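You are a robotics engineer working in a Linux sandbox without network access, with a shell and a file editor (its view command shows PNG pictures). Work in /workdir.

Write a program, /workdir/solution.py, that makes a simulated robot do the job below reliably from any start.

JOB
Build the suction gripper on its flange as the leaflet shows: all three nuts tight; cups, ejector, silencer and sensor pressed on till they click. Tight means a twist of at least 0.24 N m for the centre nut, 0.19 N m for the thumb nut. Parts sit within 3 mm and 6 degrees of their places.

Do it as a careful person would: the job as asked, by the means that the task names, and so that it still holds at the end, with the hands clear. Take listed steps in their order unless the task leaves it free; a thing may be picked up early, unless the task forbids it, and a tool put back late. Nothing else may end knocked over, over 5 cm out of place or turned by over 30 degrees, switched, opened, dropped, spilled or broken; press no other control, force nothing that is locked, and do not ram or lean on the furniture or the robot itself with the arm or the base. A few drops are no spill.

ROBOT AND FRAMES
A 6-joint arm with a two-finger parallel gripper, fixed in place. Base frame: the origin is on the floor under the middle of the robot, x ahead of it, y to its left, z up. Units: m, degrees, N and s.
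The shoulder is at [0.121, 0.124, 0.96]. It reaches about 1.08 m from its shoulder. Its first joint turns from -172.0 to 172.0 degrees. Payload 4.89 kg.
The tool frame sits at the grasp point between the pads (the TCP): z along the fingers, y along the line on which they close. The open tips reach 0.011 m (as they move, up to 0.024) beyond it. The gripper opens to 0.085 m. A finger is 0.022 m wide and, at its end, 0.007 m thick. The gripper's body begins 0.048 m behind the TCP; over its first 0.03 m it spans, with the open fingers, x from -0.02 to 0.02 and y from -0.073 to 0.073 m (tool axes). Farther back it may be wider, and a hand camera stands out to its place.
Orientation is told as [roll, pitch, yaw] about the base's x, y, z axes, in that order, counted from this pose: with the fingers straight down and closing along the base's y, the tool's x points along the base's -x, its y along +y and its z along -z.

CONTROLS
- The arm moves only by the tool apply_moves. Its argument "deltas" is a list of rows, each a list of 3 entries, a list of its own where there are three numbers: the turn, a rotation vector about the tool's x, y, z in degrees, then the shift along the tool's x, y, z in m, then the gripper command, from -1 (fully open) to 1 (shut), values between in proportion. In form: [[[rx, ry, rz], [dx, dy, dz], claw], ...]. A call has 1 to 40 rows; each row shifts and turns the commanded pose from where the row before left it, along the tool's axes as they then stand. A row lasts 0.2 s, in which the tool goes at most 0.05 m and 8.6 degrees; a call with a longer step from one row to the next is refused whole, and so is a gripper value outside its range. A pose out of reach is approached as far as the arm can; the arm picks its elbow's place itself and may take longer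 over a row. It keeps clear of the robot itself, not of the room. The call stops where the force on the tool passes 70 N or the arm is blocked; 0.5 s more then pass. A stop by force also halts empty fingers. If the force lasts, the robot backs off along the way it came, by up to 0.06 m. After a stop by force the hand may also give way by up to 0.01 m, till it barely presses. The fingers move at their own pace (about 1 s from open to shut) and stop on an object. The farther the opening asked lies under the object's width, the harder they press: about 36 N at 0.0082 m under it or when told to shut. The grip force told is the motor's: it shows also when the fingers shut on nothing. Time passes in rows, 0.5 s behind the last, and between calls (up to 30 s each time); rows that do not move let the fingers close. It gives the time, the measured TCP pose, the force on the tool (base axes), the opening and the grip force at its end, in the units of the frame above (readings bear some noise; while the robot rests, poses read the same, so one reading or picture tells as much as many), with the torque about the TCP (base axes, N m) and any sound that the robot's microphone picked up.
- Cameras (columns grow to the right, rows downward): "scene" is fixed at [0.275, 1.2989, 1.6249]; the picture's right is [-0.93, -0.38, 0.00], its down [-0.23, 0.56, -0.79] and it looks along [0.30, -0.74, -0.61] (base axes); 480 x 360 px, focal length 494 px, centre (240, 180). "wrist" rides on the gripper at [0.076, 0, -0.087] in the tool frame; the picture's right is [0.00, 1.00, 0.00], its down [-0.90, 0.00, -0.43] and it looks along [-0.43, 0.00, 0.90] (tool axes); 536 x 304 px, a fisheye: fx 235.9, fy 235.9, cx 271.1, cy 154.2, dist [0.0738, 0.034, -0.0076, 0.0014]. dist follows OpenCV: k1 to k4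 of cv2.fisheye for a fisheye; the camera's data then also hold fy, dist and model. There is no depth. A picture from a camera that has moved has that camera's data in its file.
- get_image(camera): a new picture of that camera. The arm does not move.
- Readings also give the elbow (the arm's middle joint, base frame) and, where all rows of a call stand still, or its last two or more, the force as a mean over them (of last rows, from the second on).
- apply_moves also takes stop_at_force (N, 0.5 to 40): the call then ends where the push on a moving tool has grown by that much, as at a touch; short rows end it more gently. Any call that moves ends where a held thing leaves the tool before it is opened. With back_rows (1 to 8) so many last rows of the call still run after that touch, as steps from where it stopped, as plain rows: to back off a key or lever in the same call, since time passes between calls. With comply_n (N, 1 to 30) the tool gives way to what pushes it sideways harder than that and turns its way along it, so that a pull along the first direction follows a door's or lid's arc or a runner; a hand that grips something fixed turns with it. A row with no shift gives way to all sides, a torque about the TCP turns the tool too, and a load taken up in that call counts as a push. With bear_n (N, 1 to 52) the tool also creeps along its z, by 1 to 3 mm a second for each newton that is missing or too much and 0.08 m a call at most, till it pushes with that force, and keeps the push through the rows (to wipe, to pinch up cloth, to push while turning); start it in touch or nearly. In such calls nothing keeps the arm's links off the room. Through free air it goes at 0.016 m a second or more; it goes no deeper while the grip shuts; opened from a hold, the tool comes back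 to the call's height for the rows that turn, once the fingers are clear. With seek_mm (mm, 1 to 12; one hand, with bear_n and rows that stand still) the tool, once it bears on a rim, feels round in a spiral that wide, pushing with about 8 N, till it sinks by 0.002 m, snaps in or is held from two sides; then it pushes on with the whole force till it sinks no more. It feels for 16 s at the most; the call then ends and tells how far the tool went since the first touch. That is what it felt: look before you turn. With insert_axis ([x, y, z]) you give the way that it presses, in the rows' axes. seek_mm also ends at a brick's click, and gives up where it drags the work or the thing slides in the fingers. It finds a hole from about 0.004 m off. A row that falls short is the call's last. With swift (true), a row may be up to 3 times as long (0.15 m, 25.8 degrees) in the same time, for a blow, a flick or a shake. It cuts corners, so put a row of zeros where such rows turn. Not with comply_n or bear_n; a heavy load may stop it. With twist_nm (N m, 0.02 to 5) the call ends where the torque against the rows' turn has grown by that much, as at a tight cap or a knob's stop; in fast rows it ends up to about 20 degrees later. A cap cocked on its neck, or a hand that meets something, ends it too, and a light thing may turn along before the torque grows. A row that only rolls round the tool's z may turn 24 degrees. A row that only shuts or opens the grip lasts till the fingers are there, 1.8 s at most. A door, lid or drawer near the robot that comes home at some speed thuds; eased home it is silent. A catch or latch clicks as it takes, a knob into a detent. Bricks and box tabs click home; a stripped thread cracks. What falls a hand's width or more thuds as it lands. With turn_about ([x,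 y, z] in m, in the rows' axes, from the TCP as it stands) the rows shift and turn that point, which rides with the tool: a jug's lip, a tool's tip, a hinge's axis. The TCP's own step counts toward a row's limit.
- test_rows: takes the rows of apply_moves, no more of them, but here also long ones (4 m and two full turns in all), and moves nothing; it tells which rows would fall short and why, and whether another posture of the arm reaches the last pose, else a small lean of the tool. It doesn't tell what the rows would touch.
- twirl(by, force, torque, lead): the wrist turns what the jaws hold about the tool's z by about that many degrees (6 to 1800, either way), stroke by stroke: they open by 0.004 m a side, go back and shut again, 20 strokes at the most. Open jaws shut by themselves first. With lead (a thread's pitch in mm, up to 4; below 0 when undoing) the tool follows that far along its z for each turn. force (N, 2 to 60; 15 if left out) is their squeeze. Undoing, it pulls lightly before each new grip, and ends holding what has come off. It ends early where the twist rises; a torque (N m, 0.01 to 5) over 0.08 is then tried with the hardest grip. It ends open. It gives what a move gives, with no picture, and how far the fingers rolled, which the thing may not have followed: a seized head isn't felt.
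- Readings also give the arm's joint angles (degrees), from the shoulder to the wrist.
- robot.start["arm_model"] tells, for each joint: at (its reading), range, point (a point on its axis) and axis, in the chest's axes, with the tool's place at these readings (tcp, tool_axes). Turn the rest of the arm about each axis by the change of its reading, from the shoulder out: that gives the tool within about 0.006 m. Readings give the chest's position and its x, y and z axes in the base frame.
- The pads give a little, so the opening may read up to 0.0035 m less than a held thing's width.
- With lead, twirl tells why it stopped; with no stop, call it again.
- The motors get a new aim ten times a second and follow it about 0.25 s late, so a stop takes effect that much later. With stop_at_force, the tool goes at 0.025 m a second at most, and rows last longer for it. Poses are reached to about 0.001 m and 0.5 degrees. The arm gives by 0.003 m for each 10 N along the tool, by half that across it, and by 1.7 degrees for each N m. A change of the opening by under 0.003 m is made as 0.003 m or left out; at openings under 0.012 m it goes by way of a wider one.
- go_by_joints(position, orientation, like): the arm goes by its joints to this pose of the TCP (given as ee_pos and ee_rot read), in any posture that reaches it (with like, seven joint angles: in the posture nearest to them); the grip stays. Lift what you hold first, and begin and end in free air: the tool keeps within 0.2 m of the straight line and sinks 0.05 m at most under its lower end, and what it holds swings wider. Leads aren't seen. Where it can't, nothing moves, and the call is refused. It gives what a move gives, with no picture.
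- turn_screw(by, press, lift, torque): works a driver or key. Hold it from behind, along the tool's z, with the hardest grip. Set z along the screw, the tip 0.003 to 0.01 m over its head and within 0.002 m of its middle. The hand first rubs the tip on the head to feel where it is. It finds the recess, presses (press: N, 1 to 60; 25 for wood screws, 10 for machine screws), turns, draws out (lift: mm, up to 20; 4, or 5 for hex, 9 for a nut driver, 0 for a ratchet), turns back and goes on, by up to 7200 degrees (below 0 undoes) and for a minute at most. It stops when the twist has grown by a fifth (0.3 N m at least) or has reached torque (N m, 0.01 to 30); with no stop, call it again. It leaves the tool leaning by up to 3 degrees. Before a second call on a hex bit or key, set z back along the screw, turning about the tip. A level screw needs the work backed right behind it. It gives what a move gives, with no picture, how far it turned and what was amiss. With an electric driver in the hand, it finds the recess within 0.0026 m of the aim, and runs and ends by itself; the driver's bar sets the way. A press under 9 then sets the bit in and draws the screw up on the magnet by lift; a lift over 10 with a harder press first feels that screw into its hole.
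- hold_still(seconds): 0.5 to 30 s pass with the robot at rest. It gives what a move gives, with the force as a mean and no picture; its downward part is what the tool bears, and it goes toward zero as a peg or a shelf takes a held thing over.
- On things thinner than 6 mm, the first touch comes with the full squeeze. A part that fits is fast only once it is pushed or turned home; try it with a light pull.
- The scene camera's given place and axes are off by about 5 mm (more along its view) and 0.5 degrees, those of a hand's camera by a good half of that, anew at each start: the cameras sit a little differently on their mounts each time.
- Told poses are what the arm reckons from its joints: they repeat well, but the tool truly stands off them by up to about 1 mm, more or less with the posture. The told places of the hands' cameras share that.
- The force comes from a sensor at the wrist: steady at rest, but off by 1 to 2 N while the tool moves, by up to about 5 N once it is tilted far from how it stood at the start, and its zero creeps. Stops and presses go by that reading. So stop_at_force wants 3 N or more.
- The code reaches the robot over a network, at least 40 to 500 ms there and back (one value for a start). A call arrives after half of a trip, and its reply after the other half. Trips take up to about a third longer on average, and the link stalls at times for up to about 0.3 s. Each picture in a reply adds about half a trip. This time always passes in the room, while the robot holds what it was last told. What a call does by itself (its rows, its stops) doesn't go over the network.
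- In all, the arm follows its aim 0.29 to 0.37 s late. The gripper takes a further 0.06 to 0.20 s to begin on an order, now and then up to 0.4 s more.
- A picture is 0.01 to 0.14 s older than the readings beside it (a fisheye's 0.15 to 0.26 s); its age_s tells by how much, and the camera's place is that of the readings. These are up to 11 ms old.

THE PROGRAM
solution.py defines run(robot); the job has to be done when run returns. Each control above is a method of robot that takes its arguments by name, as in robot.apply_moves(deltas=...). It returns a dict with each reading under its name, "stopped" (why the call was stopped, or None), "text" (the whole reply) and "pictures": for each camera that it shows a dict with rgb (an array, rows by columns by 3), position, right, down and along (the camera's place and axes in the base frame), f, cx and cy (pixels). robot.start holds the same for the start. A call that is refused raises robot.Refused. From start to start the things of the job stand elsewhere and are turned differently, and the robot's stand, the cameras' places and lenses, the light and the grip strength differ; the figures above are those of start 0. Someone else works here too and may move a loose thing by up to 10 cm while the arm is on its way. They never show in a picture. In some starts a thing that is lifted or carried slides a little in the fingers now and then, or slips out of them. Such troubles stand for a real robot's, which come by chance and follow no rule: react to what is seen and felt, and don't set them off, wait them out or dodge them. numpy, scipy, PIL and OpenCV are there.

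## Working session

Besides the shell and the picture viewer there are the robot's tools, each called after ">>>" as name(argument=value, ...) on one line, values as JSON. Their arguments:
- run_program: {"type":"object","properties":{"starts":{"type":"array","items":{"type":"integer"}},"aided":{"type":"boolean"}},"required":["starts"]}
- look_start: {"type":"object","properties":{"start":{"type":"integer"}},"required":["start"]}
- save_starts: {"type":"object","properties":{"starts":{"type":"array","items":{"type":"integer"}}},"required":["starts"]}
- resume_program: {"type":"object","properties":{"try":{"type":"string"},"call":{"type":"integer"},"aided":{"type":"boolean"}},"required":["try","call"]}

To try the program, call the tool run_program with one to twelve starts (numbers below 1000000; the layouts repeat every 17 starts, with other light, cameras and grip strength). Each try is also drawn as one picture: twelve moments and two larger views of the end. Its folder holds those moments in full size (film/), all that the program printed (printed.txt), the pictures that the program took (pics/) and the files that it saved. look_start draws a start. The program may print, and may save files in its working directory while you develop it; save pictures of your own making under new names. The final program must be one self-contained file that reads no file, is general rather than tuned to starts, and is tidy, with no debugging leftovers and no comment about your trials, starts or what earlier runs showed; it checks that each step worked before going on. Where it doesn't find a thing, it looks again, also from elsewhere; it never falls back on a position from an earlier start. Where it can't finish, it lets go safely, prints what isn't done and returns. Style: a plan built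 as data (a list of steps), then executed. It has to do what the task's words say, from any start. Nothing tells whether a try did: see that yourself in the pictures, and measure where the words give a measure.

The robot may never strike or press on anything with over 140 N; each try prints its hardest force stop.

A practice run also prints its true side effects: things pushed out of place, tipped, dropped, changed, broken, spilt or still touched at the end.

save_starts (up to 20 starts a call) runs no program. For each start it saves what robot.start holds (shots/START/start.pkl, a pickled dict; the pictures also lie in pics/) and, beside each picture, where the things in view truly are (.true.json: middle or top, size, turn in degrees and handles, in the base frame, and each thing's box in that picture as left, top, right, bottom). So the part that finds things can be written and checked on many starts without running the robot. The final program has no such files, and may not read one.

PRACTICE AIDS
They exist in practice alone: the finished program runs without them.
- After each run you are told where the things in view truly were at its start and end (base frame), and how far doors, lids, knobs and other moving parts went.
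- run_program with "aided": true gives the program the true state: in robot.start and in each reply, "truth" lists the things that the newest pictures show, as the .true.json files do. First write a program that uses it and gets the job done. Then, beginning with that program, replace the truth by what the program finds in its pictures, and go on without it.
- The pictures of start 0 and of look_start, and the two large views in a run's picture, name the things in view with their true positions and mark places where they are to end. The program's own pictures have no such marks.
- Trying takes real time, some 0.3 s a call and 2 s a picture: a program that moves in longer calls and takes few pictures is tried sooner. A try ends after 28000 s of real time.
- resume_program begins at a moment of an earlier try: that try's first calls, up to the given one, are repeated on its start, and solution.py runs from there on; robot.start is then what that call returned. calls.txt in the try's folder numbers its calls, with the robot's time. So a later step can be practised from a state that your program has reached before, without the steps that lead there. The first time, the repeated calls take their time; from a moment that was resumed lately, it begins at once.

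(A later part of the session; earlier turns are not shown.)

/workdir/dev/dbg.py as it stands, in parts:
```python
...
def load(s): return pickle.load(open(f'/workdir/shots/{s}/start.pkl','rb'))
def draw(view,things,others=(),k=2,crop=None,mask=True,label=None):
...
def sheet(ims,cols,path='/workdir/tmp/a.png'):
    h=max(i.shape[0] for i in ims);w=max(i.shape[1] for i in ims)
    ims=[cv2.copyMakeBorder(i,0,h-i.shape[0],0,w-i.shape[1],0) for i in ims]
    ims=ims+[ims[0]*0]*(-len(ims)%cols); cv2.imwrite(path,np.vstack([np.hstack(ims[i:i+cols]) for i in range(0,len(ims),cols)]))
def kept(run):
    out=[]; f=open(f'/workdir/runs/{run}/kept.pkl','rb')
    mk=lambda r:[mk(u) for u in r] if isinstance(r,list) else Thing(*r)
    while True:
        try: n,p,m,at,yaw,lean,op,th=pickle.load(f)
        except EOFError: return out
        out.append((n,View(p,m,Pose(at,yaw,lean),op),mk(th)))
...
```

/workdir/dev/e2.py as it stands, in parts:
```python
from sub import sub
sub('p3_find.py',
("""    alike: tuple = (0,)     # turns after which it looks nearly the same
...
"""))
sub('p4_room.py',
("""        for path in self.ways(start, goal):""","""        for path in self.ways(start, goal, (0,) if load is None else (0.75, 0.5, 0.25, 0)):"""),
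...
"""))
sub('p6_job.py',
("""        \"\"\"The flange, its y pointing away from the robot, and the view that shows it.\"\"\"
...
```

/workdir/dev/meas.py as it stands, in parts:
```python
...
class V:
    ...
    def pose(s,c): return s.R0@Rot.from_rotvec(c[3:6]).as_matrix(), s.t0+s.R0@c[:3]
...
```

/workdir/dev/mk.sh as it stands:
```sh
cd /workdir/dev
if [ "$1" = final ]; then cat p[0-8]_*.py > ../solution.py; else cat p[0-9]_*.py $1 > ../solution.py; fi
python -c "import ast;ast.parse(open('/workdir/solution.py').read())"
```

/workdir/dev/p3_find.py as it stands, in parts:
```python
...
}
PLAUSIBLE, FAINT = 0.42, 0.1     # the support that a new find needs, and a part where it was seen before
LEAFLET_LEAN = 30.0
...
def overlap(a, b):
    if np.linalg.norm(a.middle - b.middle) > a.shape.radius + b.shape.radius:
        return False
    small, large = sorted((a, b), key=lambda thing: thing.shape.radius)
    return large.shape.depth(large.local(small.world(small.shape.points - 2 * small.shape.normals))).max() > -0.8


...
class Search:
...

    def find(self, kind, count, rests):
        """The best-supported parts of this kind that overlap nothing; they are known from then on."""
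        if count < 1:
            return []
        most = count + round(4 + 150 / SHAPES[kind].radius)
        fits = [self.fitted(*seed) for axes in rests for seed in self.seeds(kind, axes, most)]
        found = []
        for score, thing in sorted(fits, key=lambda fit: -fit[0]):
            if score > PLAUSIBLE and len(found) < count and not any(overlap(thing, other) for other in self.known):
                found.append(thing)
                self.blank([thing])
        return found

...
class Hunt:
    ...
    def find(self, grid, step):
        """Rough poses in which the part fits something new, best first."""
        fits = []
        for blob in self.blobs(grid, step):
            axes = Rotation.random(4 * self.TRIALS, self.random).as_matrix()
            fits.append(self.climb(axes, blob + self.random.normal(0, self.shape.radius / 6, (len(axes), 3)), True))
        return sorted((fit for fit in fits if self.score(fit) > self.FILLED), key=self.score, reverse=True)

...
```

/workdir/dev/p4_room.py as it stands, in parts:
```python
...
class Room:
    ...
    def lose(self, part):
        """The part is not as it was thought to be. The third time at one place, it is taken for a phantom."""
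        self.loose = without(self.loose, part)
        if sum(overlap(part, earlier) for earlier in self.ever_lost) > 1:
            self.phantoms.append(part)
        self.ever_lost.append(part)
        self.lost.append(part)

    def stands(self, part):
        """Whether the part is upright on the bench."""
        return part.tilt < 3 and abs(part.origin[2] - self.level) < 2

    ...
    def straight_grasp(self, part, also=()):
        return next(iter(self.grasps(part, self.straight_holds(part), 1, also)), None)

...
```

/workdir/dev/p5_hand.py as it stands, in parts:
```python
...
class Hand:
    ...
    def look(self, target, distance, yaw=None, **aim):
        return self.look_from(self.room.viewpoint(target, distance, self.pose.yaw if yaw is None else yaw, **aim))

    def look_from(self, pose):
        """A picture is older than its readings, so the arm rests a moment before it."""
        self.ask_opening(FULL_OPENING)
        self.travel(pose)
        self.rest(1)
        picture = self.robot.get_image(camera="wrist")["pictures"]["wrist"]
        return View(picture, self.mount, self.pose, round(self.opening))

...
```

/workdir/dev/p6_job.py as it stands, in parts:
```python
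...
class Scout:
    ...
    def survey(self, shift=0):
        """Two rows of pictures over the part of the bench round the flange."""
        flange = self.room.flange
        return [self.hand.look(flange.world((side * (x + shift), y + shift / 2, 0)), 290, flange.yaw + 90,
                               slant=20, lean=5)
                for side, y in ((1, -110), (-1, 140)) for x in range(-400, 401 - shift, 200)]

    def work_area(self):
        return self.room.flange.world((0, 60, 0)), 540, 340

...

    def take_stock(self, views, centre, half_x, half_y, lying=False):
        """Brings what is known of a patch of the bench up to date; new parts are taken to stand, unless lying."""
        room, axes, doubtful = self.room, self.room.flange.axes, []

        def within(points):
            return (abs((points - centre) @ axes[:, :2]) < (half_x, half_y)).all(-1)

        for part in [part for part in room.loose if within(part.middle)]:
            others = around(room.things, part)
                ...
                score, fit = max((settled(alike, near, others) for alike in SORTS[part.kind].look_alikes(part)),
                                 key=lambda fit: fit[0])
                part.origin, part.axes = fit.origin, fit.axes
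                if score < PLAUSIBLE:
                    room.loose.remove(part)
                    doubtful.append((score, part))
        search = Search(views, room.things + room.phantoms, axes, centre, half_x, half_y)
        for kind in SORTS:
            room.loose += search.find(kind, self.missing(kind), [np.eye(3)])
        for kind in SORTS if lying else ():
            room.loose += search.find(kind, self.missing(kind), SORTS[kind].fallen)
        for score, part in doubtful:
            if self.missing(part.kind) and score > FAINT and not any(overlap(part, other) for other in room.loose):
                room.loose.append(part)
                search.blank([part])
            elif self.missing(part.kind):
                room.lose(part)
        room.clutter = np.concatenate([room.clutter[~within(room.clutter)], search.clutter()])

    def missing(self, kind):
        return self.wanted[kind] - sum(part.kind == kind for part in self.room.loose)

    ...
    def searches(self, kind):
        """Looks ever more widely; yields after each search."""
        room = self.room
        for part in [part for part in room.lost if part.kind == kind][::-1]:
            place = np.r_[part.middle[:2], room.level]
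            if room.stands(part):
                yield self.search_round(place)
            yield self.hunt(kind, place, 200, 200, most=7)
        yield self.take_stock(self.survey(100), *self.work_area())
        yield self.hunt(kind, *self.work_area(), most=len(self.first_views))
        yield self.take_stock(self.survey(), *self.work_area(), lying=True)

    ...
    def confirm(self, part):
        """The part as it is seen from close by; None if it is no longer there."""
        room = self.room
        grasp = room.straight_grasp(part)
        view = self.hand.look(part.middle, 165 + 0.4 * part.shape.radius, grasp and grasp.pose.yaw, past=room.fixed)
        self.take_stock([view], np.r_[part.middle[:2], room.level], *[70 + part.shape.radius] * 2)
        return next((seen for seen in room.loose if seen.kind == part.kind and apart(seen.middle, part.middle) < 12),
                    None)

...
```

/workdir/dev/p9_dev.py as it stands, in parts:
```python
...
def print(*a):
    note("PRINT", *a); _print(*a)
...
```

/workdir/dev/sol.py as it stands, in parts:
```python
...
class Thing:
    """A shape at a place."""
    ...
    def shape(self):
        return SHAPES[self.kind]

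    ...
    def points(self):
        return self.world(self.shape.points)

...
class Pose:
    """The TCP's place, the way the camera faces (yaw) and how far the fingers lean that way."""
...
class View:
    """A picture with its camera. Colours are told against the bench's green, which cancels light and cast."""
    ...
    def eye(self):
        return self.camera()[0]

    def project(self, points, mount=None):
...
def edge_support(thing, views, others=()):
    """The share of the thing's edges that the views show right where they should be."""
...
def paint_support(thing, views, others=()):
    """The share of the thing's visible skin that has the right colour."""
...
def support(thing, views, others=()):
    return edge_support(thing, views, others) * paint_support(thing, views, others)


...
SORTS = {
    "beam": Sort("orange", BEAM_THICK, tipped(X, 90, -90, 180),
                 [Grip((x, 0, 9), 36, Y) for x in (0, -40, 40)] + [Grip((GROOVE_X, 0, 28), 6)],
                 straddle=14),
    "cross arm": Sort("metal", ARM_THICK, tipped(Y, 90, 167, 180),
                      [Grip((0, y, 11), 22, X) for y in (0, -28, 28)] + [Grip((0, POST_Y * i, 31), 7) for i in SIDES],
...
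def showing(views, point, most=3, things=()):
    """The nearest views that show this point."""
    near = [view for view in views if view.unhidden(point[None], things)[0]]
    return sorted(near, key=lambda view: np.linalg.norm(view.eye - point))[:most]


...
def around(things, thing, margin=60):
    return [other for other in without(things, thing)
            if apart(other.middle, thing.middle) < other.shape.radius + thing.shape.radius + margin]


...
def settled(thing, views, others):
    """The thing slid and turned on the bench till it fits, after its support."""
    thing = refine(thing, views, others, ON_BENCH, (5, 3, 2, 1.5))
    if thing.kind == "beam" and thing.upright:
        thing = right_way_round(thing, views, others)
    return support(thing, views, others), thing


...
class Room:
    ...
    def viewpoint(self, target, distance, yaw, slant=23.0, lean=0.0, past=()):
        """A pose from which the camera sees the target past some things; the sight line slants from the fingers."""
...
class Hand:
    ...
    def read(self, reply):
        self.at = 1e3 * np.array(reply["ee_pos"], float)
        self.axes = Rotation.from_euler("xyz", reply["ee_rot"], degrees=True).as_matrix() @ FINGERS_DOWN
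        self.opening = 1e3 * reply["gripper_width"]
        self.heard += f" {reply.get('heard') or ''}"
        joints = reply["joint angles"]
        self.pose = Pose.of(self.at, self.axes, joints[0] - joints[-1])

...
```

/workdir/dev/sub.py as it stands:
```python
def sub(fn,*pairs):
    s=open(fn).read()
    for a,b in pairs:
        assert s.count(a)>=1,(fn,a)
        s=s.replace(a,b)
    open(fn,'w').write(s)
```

View /workdir/tmp/a.png

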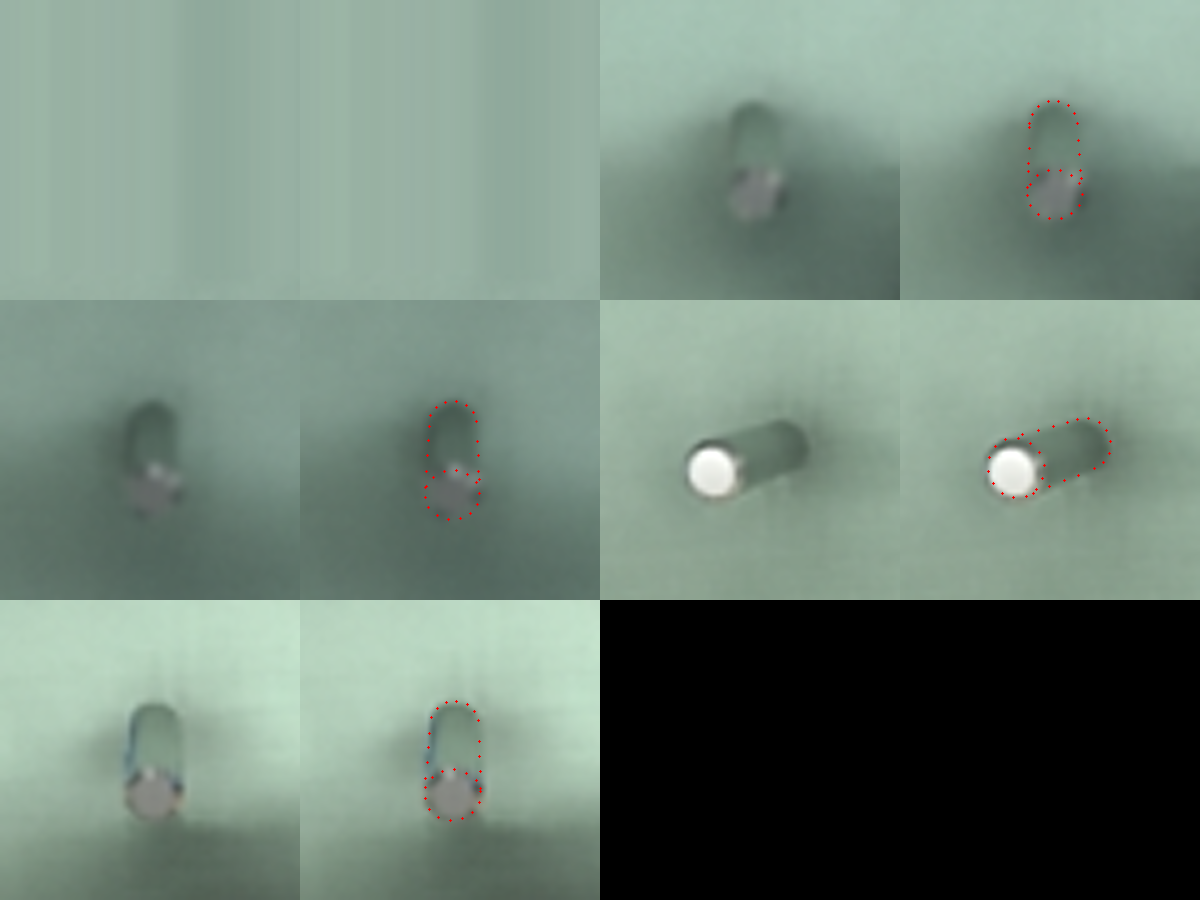

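```bash
cd /workdir/dev; cat > m1.py <<'E'
from dbg import *
import multiprocessing as mp
def first_looks(run,n=16):
    out=[]; f=open(f'/workdir/runs/{run}/kept.pkl','rb')
    mk=lambda r:[mk(u) for u in r] if isinstance(r,list) else Thing(*r)
    for _ in range(n):
        t,p,m,at,yaw,lean,op,th,cl,lv=pickle.load(f)
        out.append((t,View(p,m,Pose(at,yaw,lean),op),*mk(th),cl,lv))
    return out
def one(run):
    try:
        lines=open(f'/workdir/runs/{run}/log.txt').read().splitlines()
        t0=next(float(l.split()[0]) for l in lines if ' flange <' in l)
        L=first_looks(run,18); first=[l for l in L if l[0]<=t0+.6]; nxt=next(l for l in L if l[0]>t0+.6)
    except Exception as e: return run,None,None
    for l in first: l[1].mount=nxt[1].mount
    wide=[l[1] for l in first[-10:]]; res=[]
    for p in nxt[2]:
        others=around(nxt[2]+nxt[3],p); V=showing(wide,p.middle,things=others)
        res.append((p.kind,support(p,V,others)))
    rng=np.random.default_rng(0); v=nxt[1]; ab=[]
    c=min(nxt[2],key=lambda q:np.linalg.norm(v.project(q.middle)-(270,150)))
    for k in range(12):
        kind=['pin','sleeve','thumb nut'][k%3]
        q=Thing(kind,np.r_[c.origin[:2]+rng.uniform(-50,50,2),nxt[5]])
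        if all(cdist(q.points[::7,:2],o.points[::3,:2]).min()>25 for o in nxt[2]+nxt[3]): ab.append((kind,settled(q,[v],[])[0]))
    return run,res,ab
if __name__=='__main__':
    runs=sorted(os.path.basename(r) for r in glob.glob('/workdir/runs/0*') if int(os.path.basename(r)[:3])>=int(sys.argv[1]) and os.path.exists(r+'/kept.pkl'))
    with mp.Pool(2) as P: R=[r for r in P.map(one,runs,1) if r[1]]
    print(len(R))
    for kind in SORTS:
        a=sorted((round(s,2),run) for run,res,_ in R for k,s in res if k==kind); print(kind,len(a),'median',a[len(a)//2][0],[(float(s),r) for s,r in a[:6]])
    for kind in ['pin','sleeve','thumb nut']:
        a=np.array([s for _,_,ab in R for k,s in ab if k==kind]); print('absent',kind,len(a),np.sort(a)[-6:].round(3))
E
OMP_NUM_THREADS=1 OPENBLAS_NUM_THREADS=1 python m1.py 15
```

```text
50
beam 49 median 0.72 [(0.65, '019_start44'), (0.66, '015_start4'), (0.66, '016_start4'), (0.66, '020_start39'), (0.66, '024_start71'), (0.68, '019_start38')]
cross arm 99 median 0.68 [(0.59, '024_start71'), (0.6, '016_start4'), (0.6, '021_start48'), (0.61, '015_start4'), (0.61, '015_start4'), (0.61, '016_start4')]
centre nut 49 median 0.82 [(0.65, '015_start4'), (0.67, '016_start4'), (0.71, '021_start64'), (0.75, '019_start38'), (0.75, '021_start52'), (0.78, '019_start45')]
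ejector 50 median 0.62 [(0.47, '019_start44'), (0.5, '024_start71'), (0.51, '024_start66'), (0.52, '020_start43'), (0.52, '021_start64'), (0.55, '015_start4')]
cup 198 median 0.69 [(0.37, '017_start9'), (0.54, '015_start4'), (0.54, '016_start4'), (0.56, '024_start71'), (0.57, '019_start45'), (0.57, '024_start72')]
sensor 50 median 0.7 [(0.42, '018_start0'), (0.45, '024_start66'), (0.53, '019_start34'), (0.55, '024_start68'), (0.56, '020_start43'), (0.57, '021_start49')]
silencer 50 median 0.64 [(0.33, '018_start12'), (0.43, '020_start46'), (0.54, '024_start70'), (0.55, '018_start0'), (0.55, '021_start64'), (0.55, '024_start68')]
thumb nut 100 median 0.64 [(0.53, '021_start52'), (0.54, '020_start43'), (0.55, '018_start0'), (0.56, '020_start39'), (0.56, '024_start69'), (0.57, '021_start52')]
sleeve 200 median 0.72 [(0.56, '020_start43'), (0.58, '020_start43'), (0.63, '017_start5'), (0.63, '020_start42'), (0.63, '024_start71'), (0.63, '024_start71')]
pin 97 median 0.73 [(0.53, '019_start38'), (0.54, '019_start44'), (0.55, '015_start4'), (0.55, '016_start3'), (0.55, '020_start42'), (0.56, '017_start8')]
absent pin 24 [0.    0.002 0.006 0.014 0.115 0.116]
absent sleeve 92 [0.004 0.018 0.029 0.041 0.056 0.057]
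absent thumb nut 34 [0.    0.    0.048 0.058 0.075 0.082]
```

```bash
cd /workdir/dev; grep " flange <" ../runs/01[5-9]*/log.txt ../runs/02*/log.txt | grep -v "{}" | cut -c1-170; cat > t.py <<'E'
from m1 import *
ims=[]
for run,kind in (('018_start12','silencer'),('020_start46','silencer'),('017_start9','cup'),('018_start0','sensor'),('024_start66','sensor'),('019_start44','ejector')):
    lines=open(f'/workdir/runs/{run}/log.txt').read().splitlines()
    t0=next(float(l.split()[0]) for l in lines if ' flange <' in l)
    L=first_looks(run,18); first=[l for l in L if l[0]<=t0+.6]; nxt=next(l for l in L if l[0]>t0+.6)
    for l in first: l[1].mount=nxt[1].mount
    wide=[l[1] for l in first[-10:]]
    def sc(p):
        others=around(nxt[2]+nxt[3],p); V=showing(wide,p.middle,things=others); return support(p,V,others),V,others
    p=min((q for q in nxt[2] if q.kind==kind),key=lambda q:sc(q)[0]); s,V,o=sc(p)
    print(run,kind,round(s,2),p.tilt,[(round(edge_support(p,[v],o),2),round(float(paint_support(p,[v],o)),2)) for v in V],round(settled(p,V,o)[0],2))
    for v in (V*3)[:3]: ims.append(draw(v,[p],o,k=3,crop=(v.project(p.middle),35),mask=True,label=run))
sheet(ims,6)
E
python t.py
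```

```text
../runs/015_start3/log.txt:60 flange <flange [585.3,285.5,740.2] t0> [-0.6,1.1,-0.7,-0.,0.1,-0.1] {'pin': 1}
../runs/020_start43/log.txt:60 flange <flange [583.2,335.1,739.7] t0> [2.,1.8,-0.6,-0.1,-0.2,-0.2] {'beam': 1, 'cross arm': 1, 'centre nut': 1, 'cup': 2, 'pin': 2}
018_start12 silencer 0.33 97 [(np.float64(0.73), 0.71), (np.float64(0.26), 0.27)] 0.35
020_start46 silencer 0.43 0 [(np.float64(0.84), 0.67), (np.float64(0.77), 0.68), (np.float64(0.54), 0.04)] 0.43
017_start9 cup 0.37 0 [(np.float64(0.75), 0.85), (np.float64(0.39), 0.15)] 0.36
018_start0 sensor 0.42 90 [(np.float64(0.49), 0.73), (np.float64(0.52), 0.84), (np.float64(0.55), 0.69)] 0.45
024_start66 sensor 0.45 0 [(np.float64(0.77), 0.71), (np.float64(0.61), 0.45)] 0.45
019_start44 ejector 0.47 0 [(np.float64(0.74), 0.29), (np.float64(0.7), 0.57), (np.float64(0.77), 0.68)] 0.5
```

View /workdir/tmp/a.png

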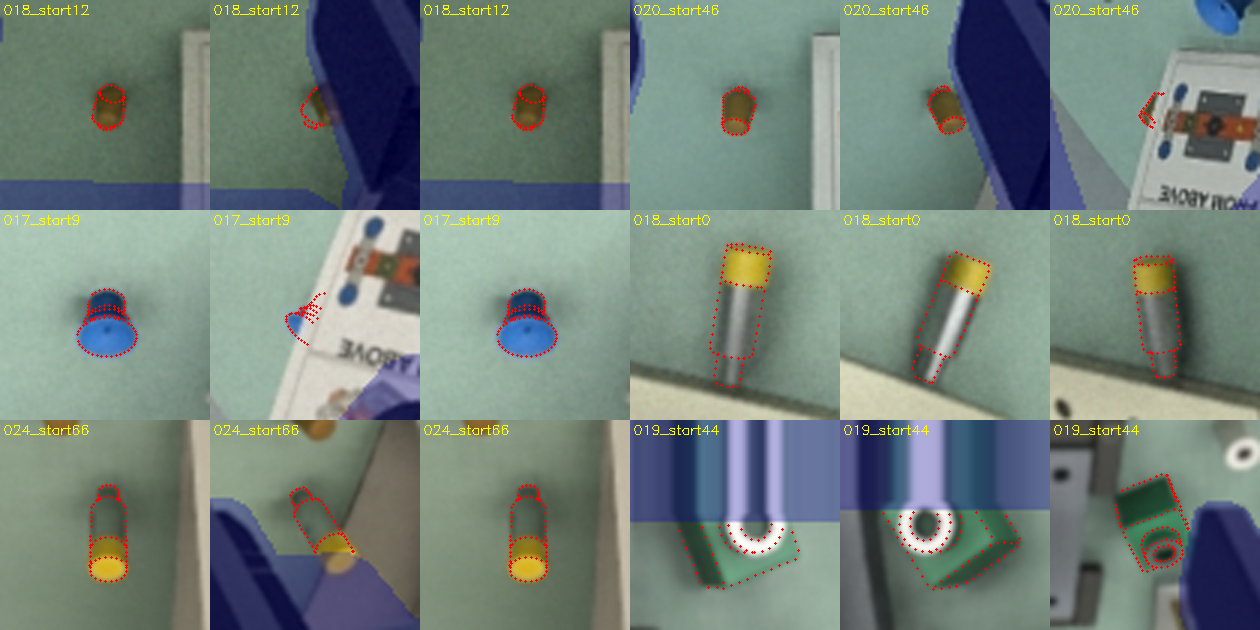

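```bash
cd /workdir/dev; python - <<'E'
from sub import sub
sub('p4_room.py',('''        if sum(overlap(part, earlier) for earlier in self.ever_lost) > 1:
''','''        if self.misses(part) > 1:
'''),('''    def stands(self, part):''','''    def misses(self, part):
        """How often a part was lost at this place."""
        return sum(overlap(part, earlier) for earlier in self.ever_lost)

    def stands(self, part):'''))
sub('p6_job.py',('''        """The part as it is seen from close by; None if it is no longer there."""
        room = self.room
        grasp = room.straight_grasp(part)
        view = self.hand.look(part.middle, 165 + 0.4 * part.shape.radius, grasp and grasp.pose.yaw, past=room.fixed)
''','''        """The part as it is seen from close by, after a miss from another side; None if it is no longer there."""
        room = self.room
        grasp, misses = room.straight_grasp(part), min(room.misses(part), 2)
        view = self.hand.look(part.middle, 165 + 0.4 * part.shape.radius + 40 * misses,
                              (grasp or self.hand).pose.yaw + 100 * misses, past=room.fixed)
'''),
("def take_stock(self, views, centre, half_x, half_y, lying=False):","def take_stock(self, views, centre, half_x, half_y, lying=False, least=PLAUSIBLE):"),
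("self.missing(kind), [np.eye(3)])","self.missing(kind), [np.eye(3)], least)"),
("self.missing(kind), SORTS[kind].fallen)","self.missing(kind), SORTS[kind].fallen, least)"),
("yield self.take_stock(self.survey(), *self.work_area(), lying=True)","yield self.take_stock(self.survey(), *self.work_area(), lying=True, least=POSSIBLE)"))
sub('p3_find.py',("def find(self, kind, count, rests):","def find(self, kind, count, rests, least):"),
("if score > PLAUSIBLE and len(found)","if score > least and len(found)"),
("PLAUSIBLE, FAINT = 0.42, 0.1     # the support that a new find needs, and a part where it was seen before",
"# The support that a new find needs, at first and as a last resort, and that of a part where it was seen before.\nPLAUSIBLE, POSSIBLE, FAINT = 0.42, 0.28, 0.1"))
E
grep -n "def look\b\|def look(" -A2 p5_hand.py; grep -n "\.look(" p6_job.py | cut -c1-160; sh mk.sh final; python names.py
```

```text
130:    def look(self, target, distance, yaw=None, **aim):
131-        return self.look_from(self.room.viewpoint(target, distance, self.pose.yaw if yaw is None else yaw, **aim))
132-
60:            view = self.hand.look(spot, 430, reach.facing(spot))
67:            view = self.hand.look(hint, 240, room.reach.facing(hint), slant=20)
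98:        return [self.hand.look(flange.world((side * (x + shift), y + shift / 2, 0)), 290, flange.yaw + 90,
109:        views = [first] + [hand.look(flange.world((0, 0, 40)), 170, flange.yaw + way, slant=15) for way in (0, 180, 90)]
156:        views = [self.hand.look(place + flange.axes @ (side * 70, -20, 0), 290, flange.yaw + 90, slant=12)
170:            views = [hand.look(rough.middle, 165 + 0.5 * rough.shape.radius, room.flange.yaw + way, lean=8,
200:        view = self.hand.look(part.middle, 165 + 0.4 * part.shape.radius + 40 * misses,
222:        view = self.hand.look(part.middle, 140 + 0.6 * part.shape.radius, part.yaw + 90 * (part.kind == "beam"))
undefined set()
unused {'NEST_TOP', '_', 'POST_Y', 'PIN_X', 'PIN_DEPTH', 'BEAM_STUD_TOP', 'POST_TOP', 'SLEEVE_HEIGHT', 'run', 'GROOVE_FLOOR'}
unused methods {'__init__'}
long []
```

```bash
cd /workdir/dev; python - <<'E'
from sub import sub
sub('p5_hand.py',('''    def look(self, target, distance, yaw=None, **aim):
        return self.look_from(self.room.viewpoint(target, distance, self.pose.yaw if yaw is None else yaw, **aim))
''','''    def look(self, target, distance, yaw, **aim):
        return self.look_from(self.room.viewpoint(target, distance, yaw, **aim))
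'''))
E
sh mk.sh; mkdir -p old6; cp p?_*.py old6/
```

```text
(no output)
```

>>> run_program(starts=[73,74,75,76,77,78,79,80,81])

```text
start 73: the program ran to its end; ended at 1383 s after 420 calls; force stops 0; side effects: none; picture: runs/025_start73/film.png
truly, at the start (base frame, m): dowel pin middle [0.196, -0.675, 0.754], turned -53.0 degrees; dowel pin middle [0.304, -0.485, 0.754], turned -7.0 degrees; gripper beam middle [0.57, -0.63, 0.757], turned -134.0 degrees; cross arm middle [0.603, -0.184, 0.762], turned -25.0 degrees; spacer sleeve middle [0.416, -0.431, 0.752], turned -65.0 degrees; spacer sleeve middle [0.697, -0.151, 0.752], turned -116.0 degrees; cross arm middle [0.675, -0.453, 0.762], turned 49.0 degrees; spacer sleeve middle [0.571, -0.371, 0.752], turned 171.0 degrees; spacer sleeve middle [0.864, -0.304, 0.752], turned -17.0 degrees; centre nut middle [0.64, -0.263, 0.751], turned 142.0 degrees; thumb nut middle [0.403, -0.378, 0.748], turned 76.0 degrees; suction cup middle [0.38, -0.6, 0.753], turned -52.0 degrees; suction cup middle [0.44, -0.789, 0.753], turned -177.0 degrees; thumb nut middle [0.739, -0.432, 0.748], turned -10.0 degrees; suction cup middle [0.26, -0.783, 0.753], turned -129.0 degrees; suction cup middle [0.258, -0.573, 0.753], turned -42.0 degrees
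truly, at the end (base frame, m): gripper beam middle [0.475, -0.494, 0.801], turned -135.0 degrees; cross arm middle [0.401, -0.569, 0.817], turned 46.0 degrees; spacer sleeve middle [0.584, -0.454, 0.819], turned -70.0 degrees; spacer sleeve middle [0.437, -0.603, 0.819], turned -135.0 degrees; cross arm middle [0.548, -0.419, 0.817], turned 45.0 degrees; spacer sleeve middle [0.513, -0.385, 0.819], turned 84.0 degrees; spacer sleeve middle [0.365, -0.534, 0.819], turned -31.0 degrees; centre nut middle [0.474, -0.495, 0.811], turned 120.0 degrees; thumb nut middle [0.548, -0.419, 0.815], turned 63.0 degrees; suction cup middle [0.513, -0.384, 0.844], turned -29.0 degrees; suction cup middle [0.437, -0.604, 0.844], turned -148.0 degrees; thumb nut middle [0.401, -0.569, 0.815], turned -50.0 degrees; suction cup middle [0.365, -0.534, 0.844], turned -89.0 degrees; suction cup middle [0.584, -0.455, 0.844], turned -4.0 degrees; vacuum ejector middle [0.432, -0.537, 0.817], turned -135.0 degrees; silencer middle [0.432, -0.537, 0.84], turned 167.0 degrees
The gripper is built.

start 74: the program ran to its end; ended at 1378 s after 460 calls; force stops 0; side effects: none; picture: runs/025_start74/film.png
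truly, at the start (base frame, m): dowel pin middle [0.649, -0.023, 0.754], turned 83.0 degrees; gripper beam middle [0.785, 0.326, 0.757], turned -86.0 degrees; cross arm middle [0.665, 0.519, 0.762], turned -12.0 degrees; spacer sleeve middle [0.632, 0.426, 0.752], turned -61.0 degrees; spacer sleeve middle [0.507, 0.346, 0.752], turned 82.0 degrees; cross arm middle [0.757, 0.6, 0.762], turned -15.0 degrees; spacer sleeve middle [0.515, 0.401, 0.752], turned -8.0 degrees; spacer sleeve middle [0.798, 0.723, 0.752], turned 147.0 degrees; centre nut middle [0.588, 0.712, 0.751], turned -129.0 degrees; thumb nut middle [0.577, 0.523, 0.748], turned -23.0 degrees; suction cup middle [0.516, 0.193, 0.753], turned -132.0 degrees; suction cup middle [0.586, 0.093, 0.753], turned -126.0 degrees; thumb nut middle [0.58, 0.446, 0.748], turned 94.0 degrees; suction cup middle [0.574, 0.025, 0.753], turned 139.0 degrees; suction cup middle [0.648, 0.028, 0.753], turned 30.0 degrees; vacuum ejector middle [0.854, 0.3, 0.757], turned 70.0 degrees
truly, at the end (base frame, m): gripper beam middle [0.634, 0.336, 0.801], turned -91.0 degrees; cross arm middle [0.636, 0.44, 0.817], turned -91.0 degrees; spacer sleeve middle [0.681, 0.23, 0.819], turned -93.0 degrees; spacer sleeve middle [0.685, 0.439, 0.819], turned 78.0 degrees; cross arm middle [0.632, 0.231, 0.817], turned -91.0 degrees; spacer sleeve middle [0.586, 0.44, 0.819], turned -36.0 degrees; spacer sleeve middle [0.582, 0.232, 0.819], turned 99.0 degrees; centre nut middle [0.635, 0.335, 0.811], turned 160.0 degrees; thumb nut middle [0.636, 0.441, 0.815], turned -97.0 degrees; suction cup middle [0.686, 0.439, 0.844], turned -153.0 degrees; suction cup middle [0.586, 0.441, 0.844], turned -121.0 degrees; thumb nut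 middle [0.632, 0.231, 0.815], turned 35.0 degrees; suction cup middle [0.582, 0.232, 0.844], turned 151.0 degrees; suction cup middle [0.682, 0.23, 0.844], turned 39.0 degrees; vacuum ejector middle [0.633, 0.276, 0.817], turned 91.0 degrees; silencer middle [0.633, 0.276, 0.84], turned -107.0 degrees
The gripper is built.

start 75: the program ran to its end; ended at 1450 s after 434 calls; force stops 0; side effects: none; picture: runs/025_start75/film.png
truly, at the start (base frame, m): dowel pin middle [0.567, -0.505, 0.754], turned -150.0 degrees; dowel pin middle [0.6, -0.347, 0.754], turned -25.0 degrees; gripper beam middle [0.827, -0.174, 0.757], turned -90.0 degrees; cross arm middle [0.679, 0.141, 0.762], turned -3.0 degrees; spacer sleeve middle [0.767, -0.197, 0.752], turned 162.0 degrees; spacer sleeve middle [0.638, -0.029, 0.752], turned -157.0 degrees; cross arm middle [0.513, 0.04, 0.762], turned -172.0 degrees; spacer sleeve middle [0.783, -0.068, 0.752], turned 74.0 degrees; spacer sleeve middle [0.872, 0.155, 0.752], turned 127.0 degrees; centre nut middle [0.578, 0.164, 0.751], turned 97.0 degrees; thumb nut middle [0.576, 0.021, 0.748], turned 147.0 degrees; suction cup middle [0.503, -0.221, 0.753], turned -28.0 degrees; suction cup middle [0.517, -0.308, 0.753], turned -173.0 degrees; thumb nut middle [0.464, -0.149, 0.748], turned 175.0 degrees; suction cup middle [0.749, -0.262, 0.753], turned -37.0 degrees; suction cup middle [0.577, -0.441, 0.753], turned -159.0 degrees
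truly, at the end (base frame, m): dowel pin middle [0.635, -0.187, 0.784], turned 176.0 degrees; gripper beam middle [0.634, -0.165, 0.801], turned -91.0 degrees; cross arm middle [0.634, -0.269, 0.817], turned -91.0 degrees; spacer sleeve middle [0.685, -0.061, 0.819], turned 157.0 degrees; spacer sleeve middle [0.683, -0.27, 0.819], turned -137.0 degrees; cross arm middle [0.635, -0.06, 0.817], turned -90.0 degrees; spacer sleeve middle [0.585, -0.06, 0.819], turned 109.0 degrees; spacer sleeve middle [0.584, -0.268, 0.819], turned 157.0 degrees; centre nut middle [0.635, -0.165, 0.811], turned 65.0 degrees; thumb nut middle [0.633, -0.27, 0.815], turned 53.0 degrees; suction cup middle [0.685, -0.061, 0.844], turned 14.0 degrees; suction cup middle [0.585, -0.06, 0.844], turned -50.0 degrees; thumb nut middle [0.636, -0.06, 0.815], turned 172.0 degrees; suction cup middle [0.684, -0.27, 0.844], turned 7.0 degrees; suction cup middle [0.584, -0.269, 0.844], turned -106.0 degrees; vacuum ejector middle [0.634, -0.225, 0.817], turned 91.0 degrees
The gripper is built.

start 76: the program ran to its end; ended at 1584 s after 489 calls; force stops 0; side effects: none; picture: runs/025_start76/film.png
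truly, at the start (base frame, m): dowel pin middle [0.429, 0.108, 0.754], turned 164.0 degrees; gripper beam middle [0.729, 0.222, 0.757], turned -90.0 degrees; cross arm middle [0.622, 0.511, 0.762], turned 91.0 degrees; spacer sleeve middle [0.488, 0.31, 0.752], turned 10.0 degrees; spacer sleeve middle [0.56, 0.321, 0.752], turned -54.0 degrees; cross arm middle [0.639, 0.39, 0.762], turned 76.0 degrees; spacer sleeve middle [0.649, 0.462, 0.752], turned -95.0 degrees; spacer sleeve middle [0.82, 0.502, 0.752], turned -113.0 degrees; centre nut middle [0.66, 0.092, 0.751], turned 34.0 degrees; thumb nut middle [0.514, 0.471, 0.748], turned 154.0 degrees; suction cup middle [0.582, 0.074, 0.753], turned -90.0 degrees; suction cup middle [0.518, 0.125, 0.753], turned 115.0 degrees; thumb nut middle [0.539, 0.569, 0.748], turned -162.0 degrees; suction cup middle [0.784, 0.0, 0.753], turned 94.0 degrees; suction cup middle [0.485, 0.253, 0.753], turned 148.0 degrees; vacuum ejector middle [0.441, -0.03, 0.757], turned 9.0 degrees
truly, at the end (base frame, m): gripper beam middle [0.585, 0.235, 0.801], turned -90.0 degrees; cross arm middle [0.584, 0.13, 0.817], turned 90.0 degrees; spacer sleeve middle [0.636, 0.339, 0.819], turned 124.0 degrees; spacer sleeve middle [0.537, 0.339, 0.819], turned -113.0 degrees; cross arm middle [0.586, 0.339, 0.817], turned 90.0 degrees; spacer sleeve middle [0.634, 0.13, 0.819], turned -120.0 degrees; spacer sleeve middle [0.534, 0.129, 0.819], turned -139.0 degrees; centre nut middle [0.584, 0.234, 0.811], turned -134.0 degrees; thumb nut middle [0.586, 0.34, 0.815], turned 81.0 degrees; suction cup middle [0.634, 0.13, 0.844], turned -9.0 degrees; suction cup middle [0.536, 0.339, 0.844], turned 124.0 degrees; thumb nut middle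 [0.584, 0.13, 0.815], turned 127.0 degrees; suction cup middle [0.534, 0.13, 0.844], turned 104.0 degrees; suction cup middle [0.636, 0.339, 0.844], turned 132.0 degrees; vacuum ejector middle [0.585, 0.175, 0.817], turned 90.0 degrees; silencer middle [0.585, 0.175, 0.84], turned 101.0 degrees
left cross arm: the cross arm slipped out of the fingers
The gripper is built.

start 77: the program ran to its end; ended at 6205 s after 2137 calls; force stops 0; side effects: none; picture: runs/025_start77/film.png
truly, at the start (base frame, m): dowel pin middle [0.782, -0.026, 0.754], turned -170.0 degrees; dowel pin middle [0.544, -0.051, 0.754], turned -101.0 degrees; gripper beam middle [0.717, 0.479, 0.757], turned -92.0 degrees; cross arm middle [0.519, 0.664, 0.762], turned -13.0 degrees; spacer sleeve middle [0.451, 0.465, 0.752], turned -7.0 degrees; spacer sleeve middle [0.575, 0.532, 0.752], turned 20.0 degrees; cross arm middle [0.691, 0.705, 0.762], turned 55.0 degrees; spacer sleeve middle [0.486, 0.372, 0.752], turned 10.0 degrees; spacer sleeve middle [0.422, 0.582, 0.752], turned -155.0 degrees; centre nut middle [0.636, 0.504, 0.751], turned -31.0 degrees; thumb nut middle [0.433, 0.384, 0.748], turned 153.0 degrees; suction cup middle [0.651, 0.437, 0.753], turned -46.0 degrees; suction cup middle [0.429, 0.144, 0.753], turned 120.0 degrees; thumb nut middle [0.494, 0.486, 0.748], turned -96.0 degrees; suction cup middle [0.491, -0.045, 0.753], turned 142.0 degrees; suction cup middle [0.877, 0.14, 0.753], turned -9.0 degrees
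truly, at the end (base frame, m): dowel pin middle [0.585, 0.313, 0.784], turned -64.0 degrees; dowel pin middle [0.585, 0.357, 0.784], turned 11.0 degrees; gripper beam middle [0.737, 0.492, 0.758], turned -92.0 degrees; cross arm middle [0.519, 0.664, 0.762], turned -13.0 degrees; spacer sleeve middle [0.451, 0.465, 0.752], turned -7.0 degrees; spacer sleeve middle [0.641, 0.64, 0.747], turned -50.0 degrees; cross arm middle [0.691, 0.705, 0.762], turned 55.0 degrees; spacer sleeve middle [0.486, 0.372, 0.752], turned 10.0 degrees; spacer sleeve middle [0.422, 0.582, 0.752], turned -155.0 degrees; centre nut middle [0.573, 0.512, 0.751], turned -18.0 degrees; thumb nut middle [0.433, 0.384, 0.748], turned 153.0 degrees; suction cup middle [0.456, 0.317, 0.753], turned 32.0 degrees; suction cup middle [0.429, 0.144, 0.753], turned 120.0 degrees; thumb nut middle [0.494, 0.486, 0.748], turned -96.0 degrees; suction cup middle [0.491, -0.045, 0.753], turned 142.0 degrees; suction cup middle [0.877, 0.14, 0.753], turned -9.0 degrees
beam: the cup slipped out of the fingers
beam: the fingers met something at the cup
beam: the fingers met something at the cup
beam: the beam slipped out of the fingers
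beam: the beam could not be set down for a good grip
beam: the sleeve slipped out of the fingers
beam: the beam could not be set down for a good grip
beam: the beam could not be set down for a good grip
beam: the beam could not be set down for a good grip
beam: the beam could not be set down for a good grip
beam: the beam could not be set down for a good grip
beam: the beam could not be set down for a good grip
beam: the beam could not be set down for a good grip
Stopped (GiveUp): all attempts at the beam failed.
Not done: beam, centre nut, left cross arm, right cross arm, left thumb nut, right thumb nut, far left sleeve, near left sleeve, far right sleeve, near right sleeve, far left cup, near left cup, far right cup, near right cup, sensor, ejector, silencer

start 78: the program ran to its end; ended at 1428 s after 488 calls; force stops 0; side effects: none; picture: runs/025_start78/film.png
truly, at the start (base frame, m): gripper beam middle [0.813, 0.291, 0.757], turned 85.0 degrees; cross arm middle [0.732, 0.452, 0.762], turned 96.0 degrees; spacer sleeve middle [0.576, 0.456, 0.752], turned 135.0 degrees; spacer sleeve middle [0.716, 0.543, 0.752], turned 17.0 degrees; cross arm middle [0.479, 0.586, 0.762], turned 170.0 degrees; spacer sleeve middle [0.696, 0.724, 0.752], turned 13.0 degrees; spacer sleeve middle [0.654, 0.551, 0.752], turned 21.0 degrees; centre nut middle [0.507, 0.464, 0.751], turned -86.0 degrees; thumb nut middle [0.619, 0.503, 0.748], turned -61.0 degrees; suction cup middle [0.675, 0.04, 0.753], turned 6.0 degrees; suction cup middle [0.477, 0.353, 0.753], turned 160.0 degrees; thumb nut middle [0.533, 0.375, 0.748], turned 26.0 degrees; suction cup middle [0.746, 0.255, 0.753], turned -144.0 degrees; suction cup middle [0.56, 0.002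, 0.753], turned -118.0 degrees; vacuum ejector middle [0.624, 0.425, 0.757], turned 27.0 degrees; silencer middle [0.672, -0.059, 0.752], turned -46.0 degrees
truly, at the end (base frame, m): gripper beam middle [0.634, 0.335, 0.801], turned -90.0 degrees; cross arm middle [0.635, 0.44, 0.817], turned 90.0 degrees; spacer sleeve middle [0.685, 0.439, 0.819], turned 106.0 degrees; spacer sleeve middle [0.683, 0.23, 0.819], turned -17.0 degrees; cross arm middle [0.634, 0.23, 0.817], turned 90.0 degrees; spacer sleeve middle [0.584, 0.231, 0.819], turned -22.0 degrees; spacer sleeve middle [0.586, 0.439, 0.819], turned -13.0 degrees; centre nut middle [0.634, 0.335, 0.811], turned -144.0 degrees; thumb nut middle [0.634, 0.23, 0.815], turned -128.0 degrees; suction cup middle [0.684, 0.23, 0.844], turned 14.0 degrees; suction cup middle [0.685, 0.44, 0.844], turned 134.0 degrees; thumb nut middle [0.635, 0.44, 0.815], turned -9.0 degrees; suction cup middle [0.585, 0.44, 0.844], turned -156.0 degrees; suction cup middle [0.584, 0.231, 0.844], turned -102.0 degrees; vacuum ejector middle [0.634, 0.275, 0.817], turned 91.0 degrees; silencer middle [0.634, 0.275, 0.84], turned -27.0 degrees
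The gripper is built.

start 79: the program ran to its end; ended at 1376 s after 450 calls; force stops 0; side effects: none; picture: runs/025_start79/film.png
truly, at the start (base frame, m): dowel pin middle [0.602, 0.012, 0.754], turned 107.0 degrees; gripper beam middle [0.69, 0.307, 0.757], turned -93.0 degrees; cross arm middle [0.566, 0.58, 0.762], turned -41.0 degrees; spacer sleeve middle [0.462, 0.618, 0.752], turned 169.0 degrees; spacer sleeve middle [0.571, 0.468, 0.752], turned -114.0 degrees; cross arm middle [0.808, 0.283, 0.762], turned 167.0 degrees; spacer sleeve middle [0.54, 0.388, 0.752], turned 99.0 degrees; spacer sleeve middle [0.603, 0.408, 0.752], turned -141.0 degrees; centre nut middle [0.594, 0.116, 0.751], turned -113.0 degrees; thumb nut middle [0.792, 0.605, 0.748], turned 72.0 degrees; suction cup middle [0.566, 0.186, 0.753], turned 127.0 degrees; suction cup middle [0.46, 0.231, 0.753], turned -39.0 degrees; thumb nut middle [0.46, 0.35, 0.748], turned -112.0 degrees; suction cup middle [0.466, 0.035, 0.753], turned -177.0 degrees; suction cup middle [0.489, 0.175, 0.753], turned -77.0 degrees; vacuum ejector middle [0.54, -0.036, 0.757], turned -50.0 degrees
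truly, at the end (base frame, m): gripper beam middle [0.585, 0.285, 0.801], turned -89.0 degrees; cross arm middle [0.587, 0.181, 0.817], turned -89.0 degrees; spacer sleeve middle [0.634, 0.39, 0.819], turned 157.0 degrees; cross arm middle [0.584, 0.39, 0.817], turned 91.0 degrees; spacer sleeve middle [0.534, 0.389, 0.819], turned 71.0 degrees; spacer sleeve middle [0.636, 0.181, 0.819], turned -170.0 degrees; centre nut middle [0.585, 0.285, 0.811], turned -77.0 degrees; thumb nut middle [0.587, 0.18, 0.815], turned 2.0 degrees; suction cup middle [0.637, 0.181, 0.844], turned 152.0 degrees; suction cup middle [0.634, 0.39, 0.844], turned -55.0 degrees; thumb nut middle [0.584, 0.39, 0.815], turned -168.0 degrees; suction cup middle [0.537, 0.18, 0.844], turned -162.0 degrees; suction cup middle [0.534, 0.389, 0.844], turned -81.0 degrees; vacuum ejector middle [0.586, 0.225, 0.817], turned 90.0 degrees; silencer middle [0.586, 0.225, 0.84], turned 86.0 degrees; part sensor middle [0.584, 0.345, 0.813], turned -39.0 degrees
The gripper is built.

start 80: the program ran to its end; ended at 1495 s after 497 calls; force stops 0; side effects: none; picture: runs/025_start80/film.png
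truly, at the start (base frame, m): dowel pin middle [0.849, 0.06, 0.754], turned -129.0 degrees; dowel pin middle [0.725, 0.163, 0.754], turned -5.0 degrees; gripper beam middle [0.803, 0.254, 0.757], turned -91.0 degrees; cross arm middle [0.65, 0.476, 0.762], turned 180.0 degrees; spacer sleeve middle [0.64, 0.177, 0.752], turned -97.0 degrees; spacer sleeve middle [0.798, 0.437, 0.752], turned -32.0 degrees; cross arm middle [0.608, 0.619, 0.762], turned 51.0 degrees; spacer sleeve middle [0.753, 0.537, 0.752], turned 76.0 degrees; spacer sleeve middle [0.895, 0.538, 0.752], turned -128.0 degrees; centre nut middle [0.492, 0.566, 0.751], turned 31.0 degrees; thumb nut middle [0.71, 0.389, 0.748], turned 90.0 degrees; suction cup middle [0.509, 0.376, 0.753], turned 66.0 degrees; suction cup middle [0.696, 0.105, 0.753], turned 34.0 degrees; thumb nut middle [0.526, 0.445, 0.748], turned 29.0 degrees; suction cup middle [0.856, 0.149, 0.753], turned -168.0 degrees; suction cup middle [0.615, 0.096, 0.753], turned -147.0 degrees
truly, at the end (base frame, m): gripper beam middle [0.634, 0.284, 0.801], turned -90.0 degrees; cross arm middle [0.634, 0.389, 0.817], turned 90.0 degrees; spacer sleeve middle [0.584, 0.389, 0.819], turned -119.0 degrees; spacer sleeve middle [0.684, 0.388, 0.819], turned -54.0 degrees; cross arm middle [0.634, 0.18, 0.817], turned 90.0 degrees; spacer sleeve middle [0.684, 0.179, 0.819], turned 69.0 degrees; spacer sleeve middle [0.584, 0.18, 0.819], turned -159.0 degrees; centre nut middle [0.635, 0.284, 0.811], turned -37.0 degrees; thumb nut middle [0.634, 0.179, 0.815], turned 36.0 degrees; suction cup middle [0.684, 0.389, 0.844], turned 55.0 degrees; suction cup middle [0.584, 0.389, 0.844], turned 80.0 degrees; thumb nut middle [0.634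, 0.389, 0.815], turned 37.0 degrees; suction cup middle [0.584, 0.18, 0.844], turned -169.0 degrees; suction cup middle [0.684, 0.18, 0.844], turned -173.0 degrees; vacuum ejector middle [0.634, 0.224, 0.817], turned 90.0 degrees; silencer middle [0.634, 0.224, 0.84], turned 61.0 degrees
beam: the ejector slipped out of the fingers
The gripper is built.

start 81: the program ran to its end; ended at 1465 s after 470 calls; force stops 0; side effects: none; picture: runs/025_start81/film.png
truly, at the start (base frame, m): dowel pin middle [0.786, 0.195, 0.754], turned 32.0 degrees; dowel pin middle [0.568, -0.062, 0.754], turned 34.0 degrees; gripper beam middle [0.845, 0.216, 0.757], turned 84.0 degrees; cross arm middle [0.72, 0.492, 0.762], turned -105.0 degrees; spacer sleeve middle [0.652, 0.323, 0.752], turned 117.0 degrees; spacer sleeve middle [0.821, 0.392, 0.752], turned 79.0 degrees; cross arm middle [0.55, 0.402, 0.762], turned -85.0 degrees; spacer sleeve middle [0.595, 0.32, 0.752], turned 12.0 degrees; spacer sleeve middle [0.607, 0.494, 0.752], turned 10.0 degrees; centre nut middle [0.866, 0.573, 0.751], turned 86.0 degrees; thumb nut middle [0.682, 0.424, 0.748], turned -72.0 degrees; suction cup middle [0.892, 0.036, 0.753], turned -90.0 degrees; suction cup middle [0.693, 0.118, 0.753], turned -174.0 degrees; thumb nut middle [0.626, 0.055, 0.748], turned -90.0 degrees; suction cup middle [0.693, -0.054, 0.753], turned 131.0 degrees; suction cup middle [0.565, 0.053, 0.753], turned 39.0 degrees
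truly, at the end (base frame, m): gripper beam middle [0.685, 0.234, 0.801], turned -91.0 degrees; cross arm middle [0.683, 0.129, 0.817], turned -91.0 degrees; spacer sleeve middle [0.733, 0.128, 0.819], turned 38.0 degrees; spacer sleeve middle [0.637, 0.34, 0.819], turned 75.0 degrees; cross arm middle [0.686, 0.339, 0.817], turned -91.0 degrees; spacer sleeve middle [0.736, 0.339, 0.819], turned 7.0 degrees; spacer sleeve middle [0.633, 0.13, 0.819], turned -22.0 degrees; centre nut middle [0.685, 0.235, 0.811], turned 43.0 degrees; thumb nut middle [0.683, 0.129, 0.815], turned -131.0 degrees; suction cup middle [0.733, 0.128, 0.844], turned -83.0 degrees; suction cup middle [0.636, 0.34, 0.844], turned -178.0 degrees; thumb nut middle [0.686, 0.339, 0.815], turned 6.0 degrees; suction cup middle [0.633, 0.13, 0.844], turned 146.0 degrees; suction cup middle [0.736, 0.339, 0.844], turned 48.0 degrees; vacuum ejector middle [0.684, 0.174, 0.817], turned 91.0 degrees; silencer middle [0.684, 0.174, 0.84], turned 46.0 degrees
left thumb nut: the thumb nut was not between the fingers
The gripper is built.
```

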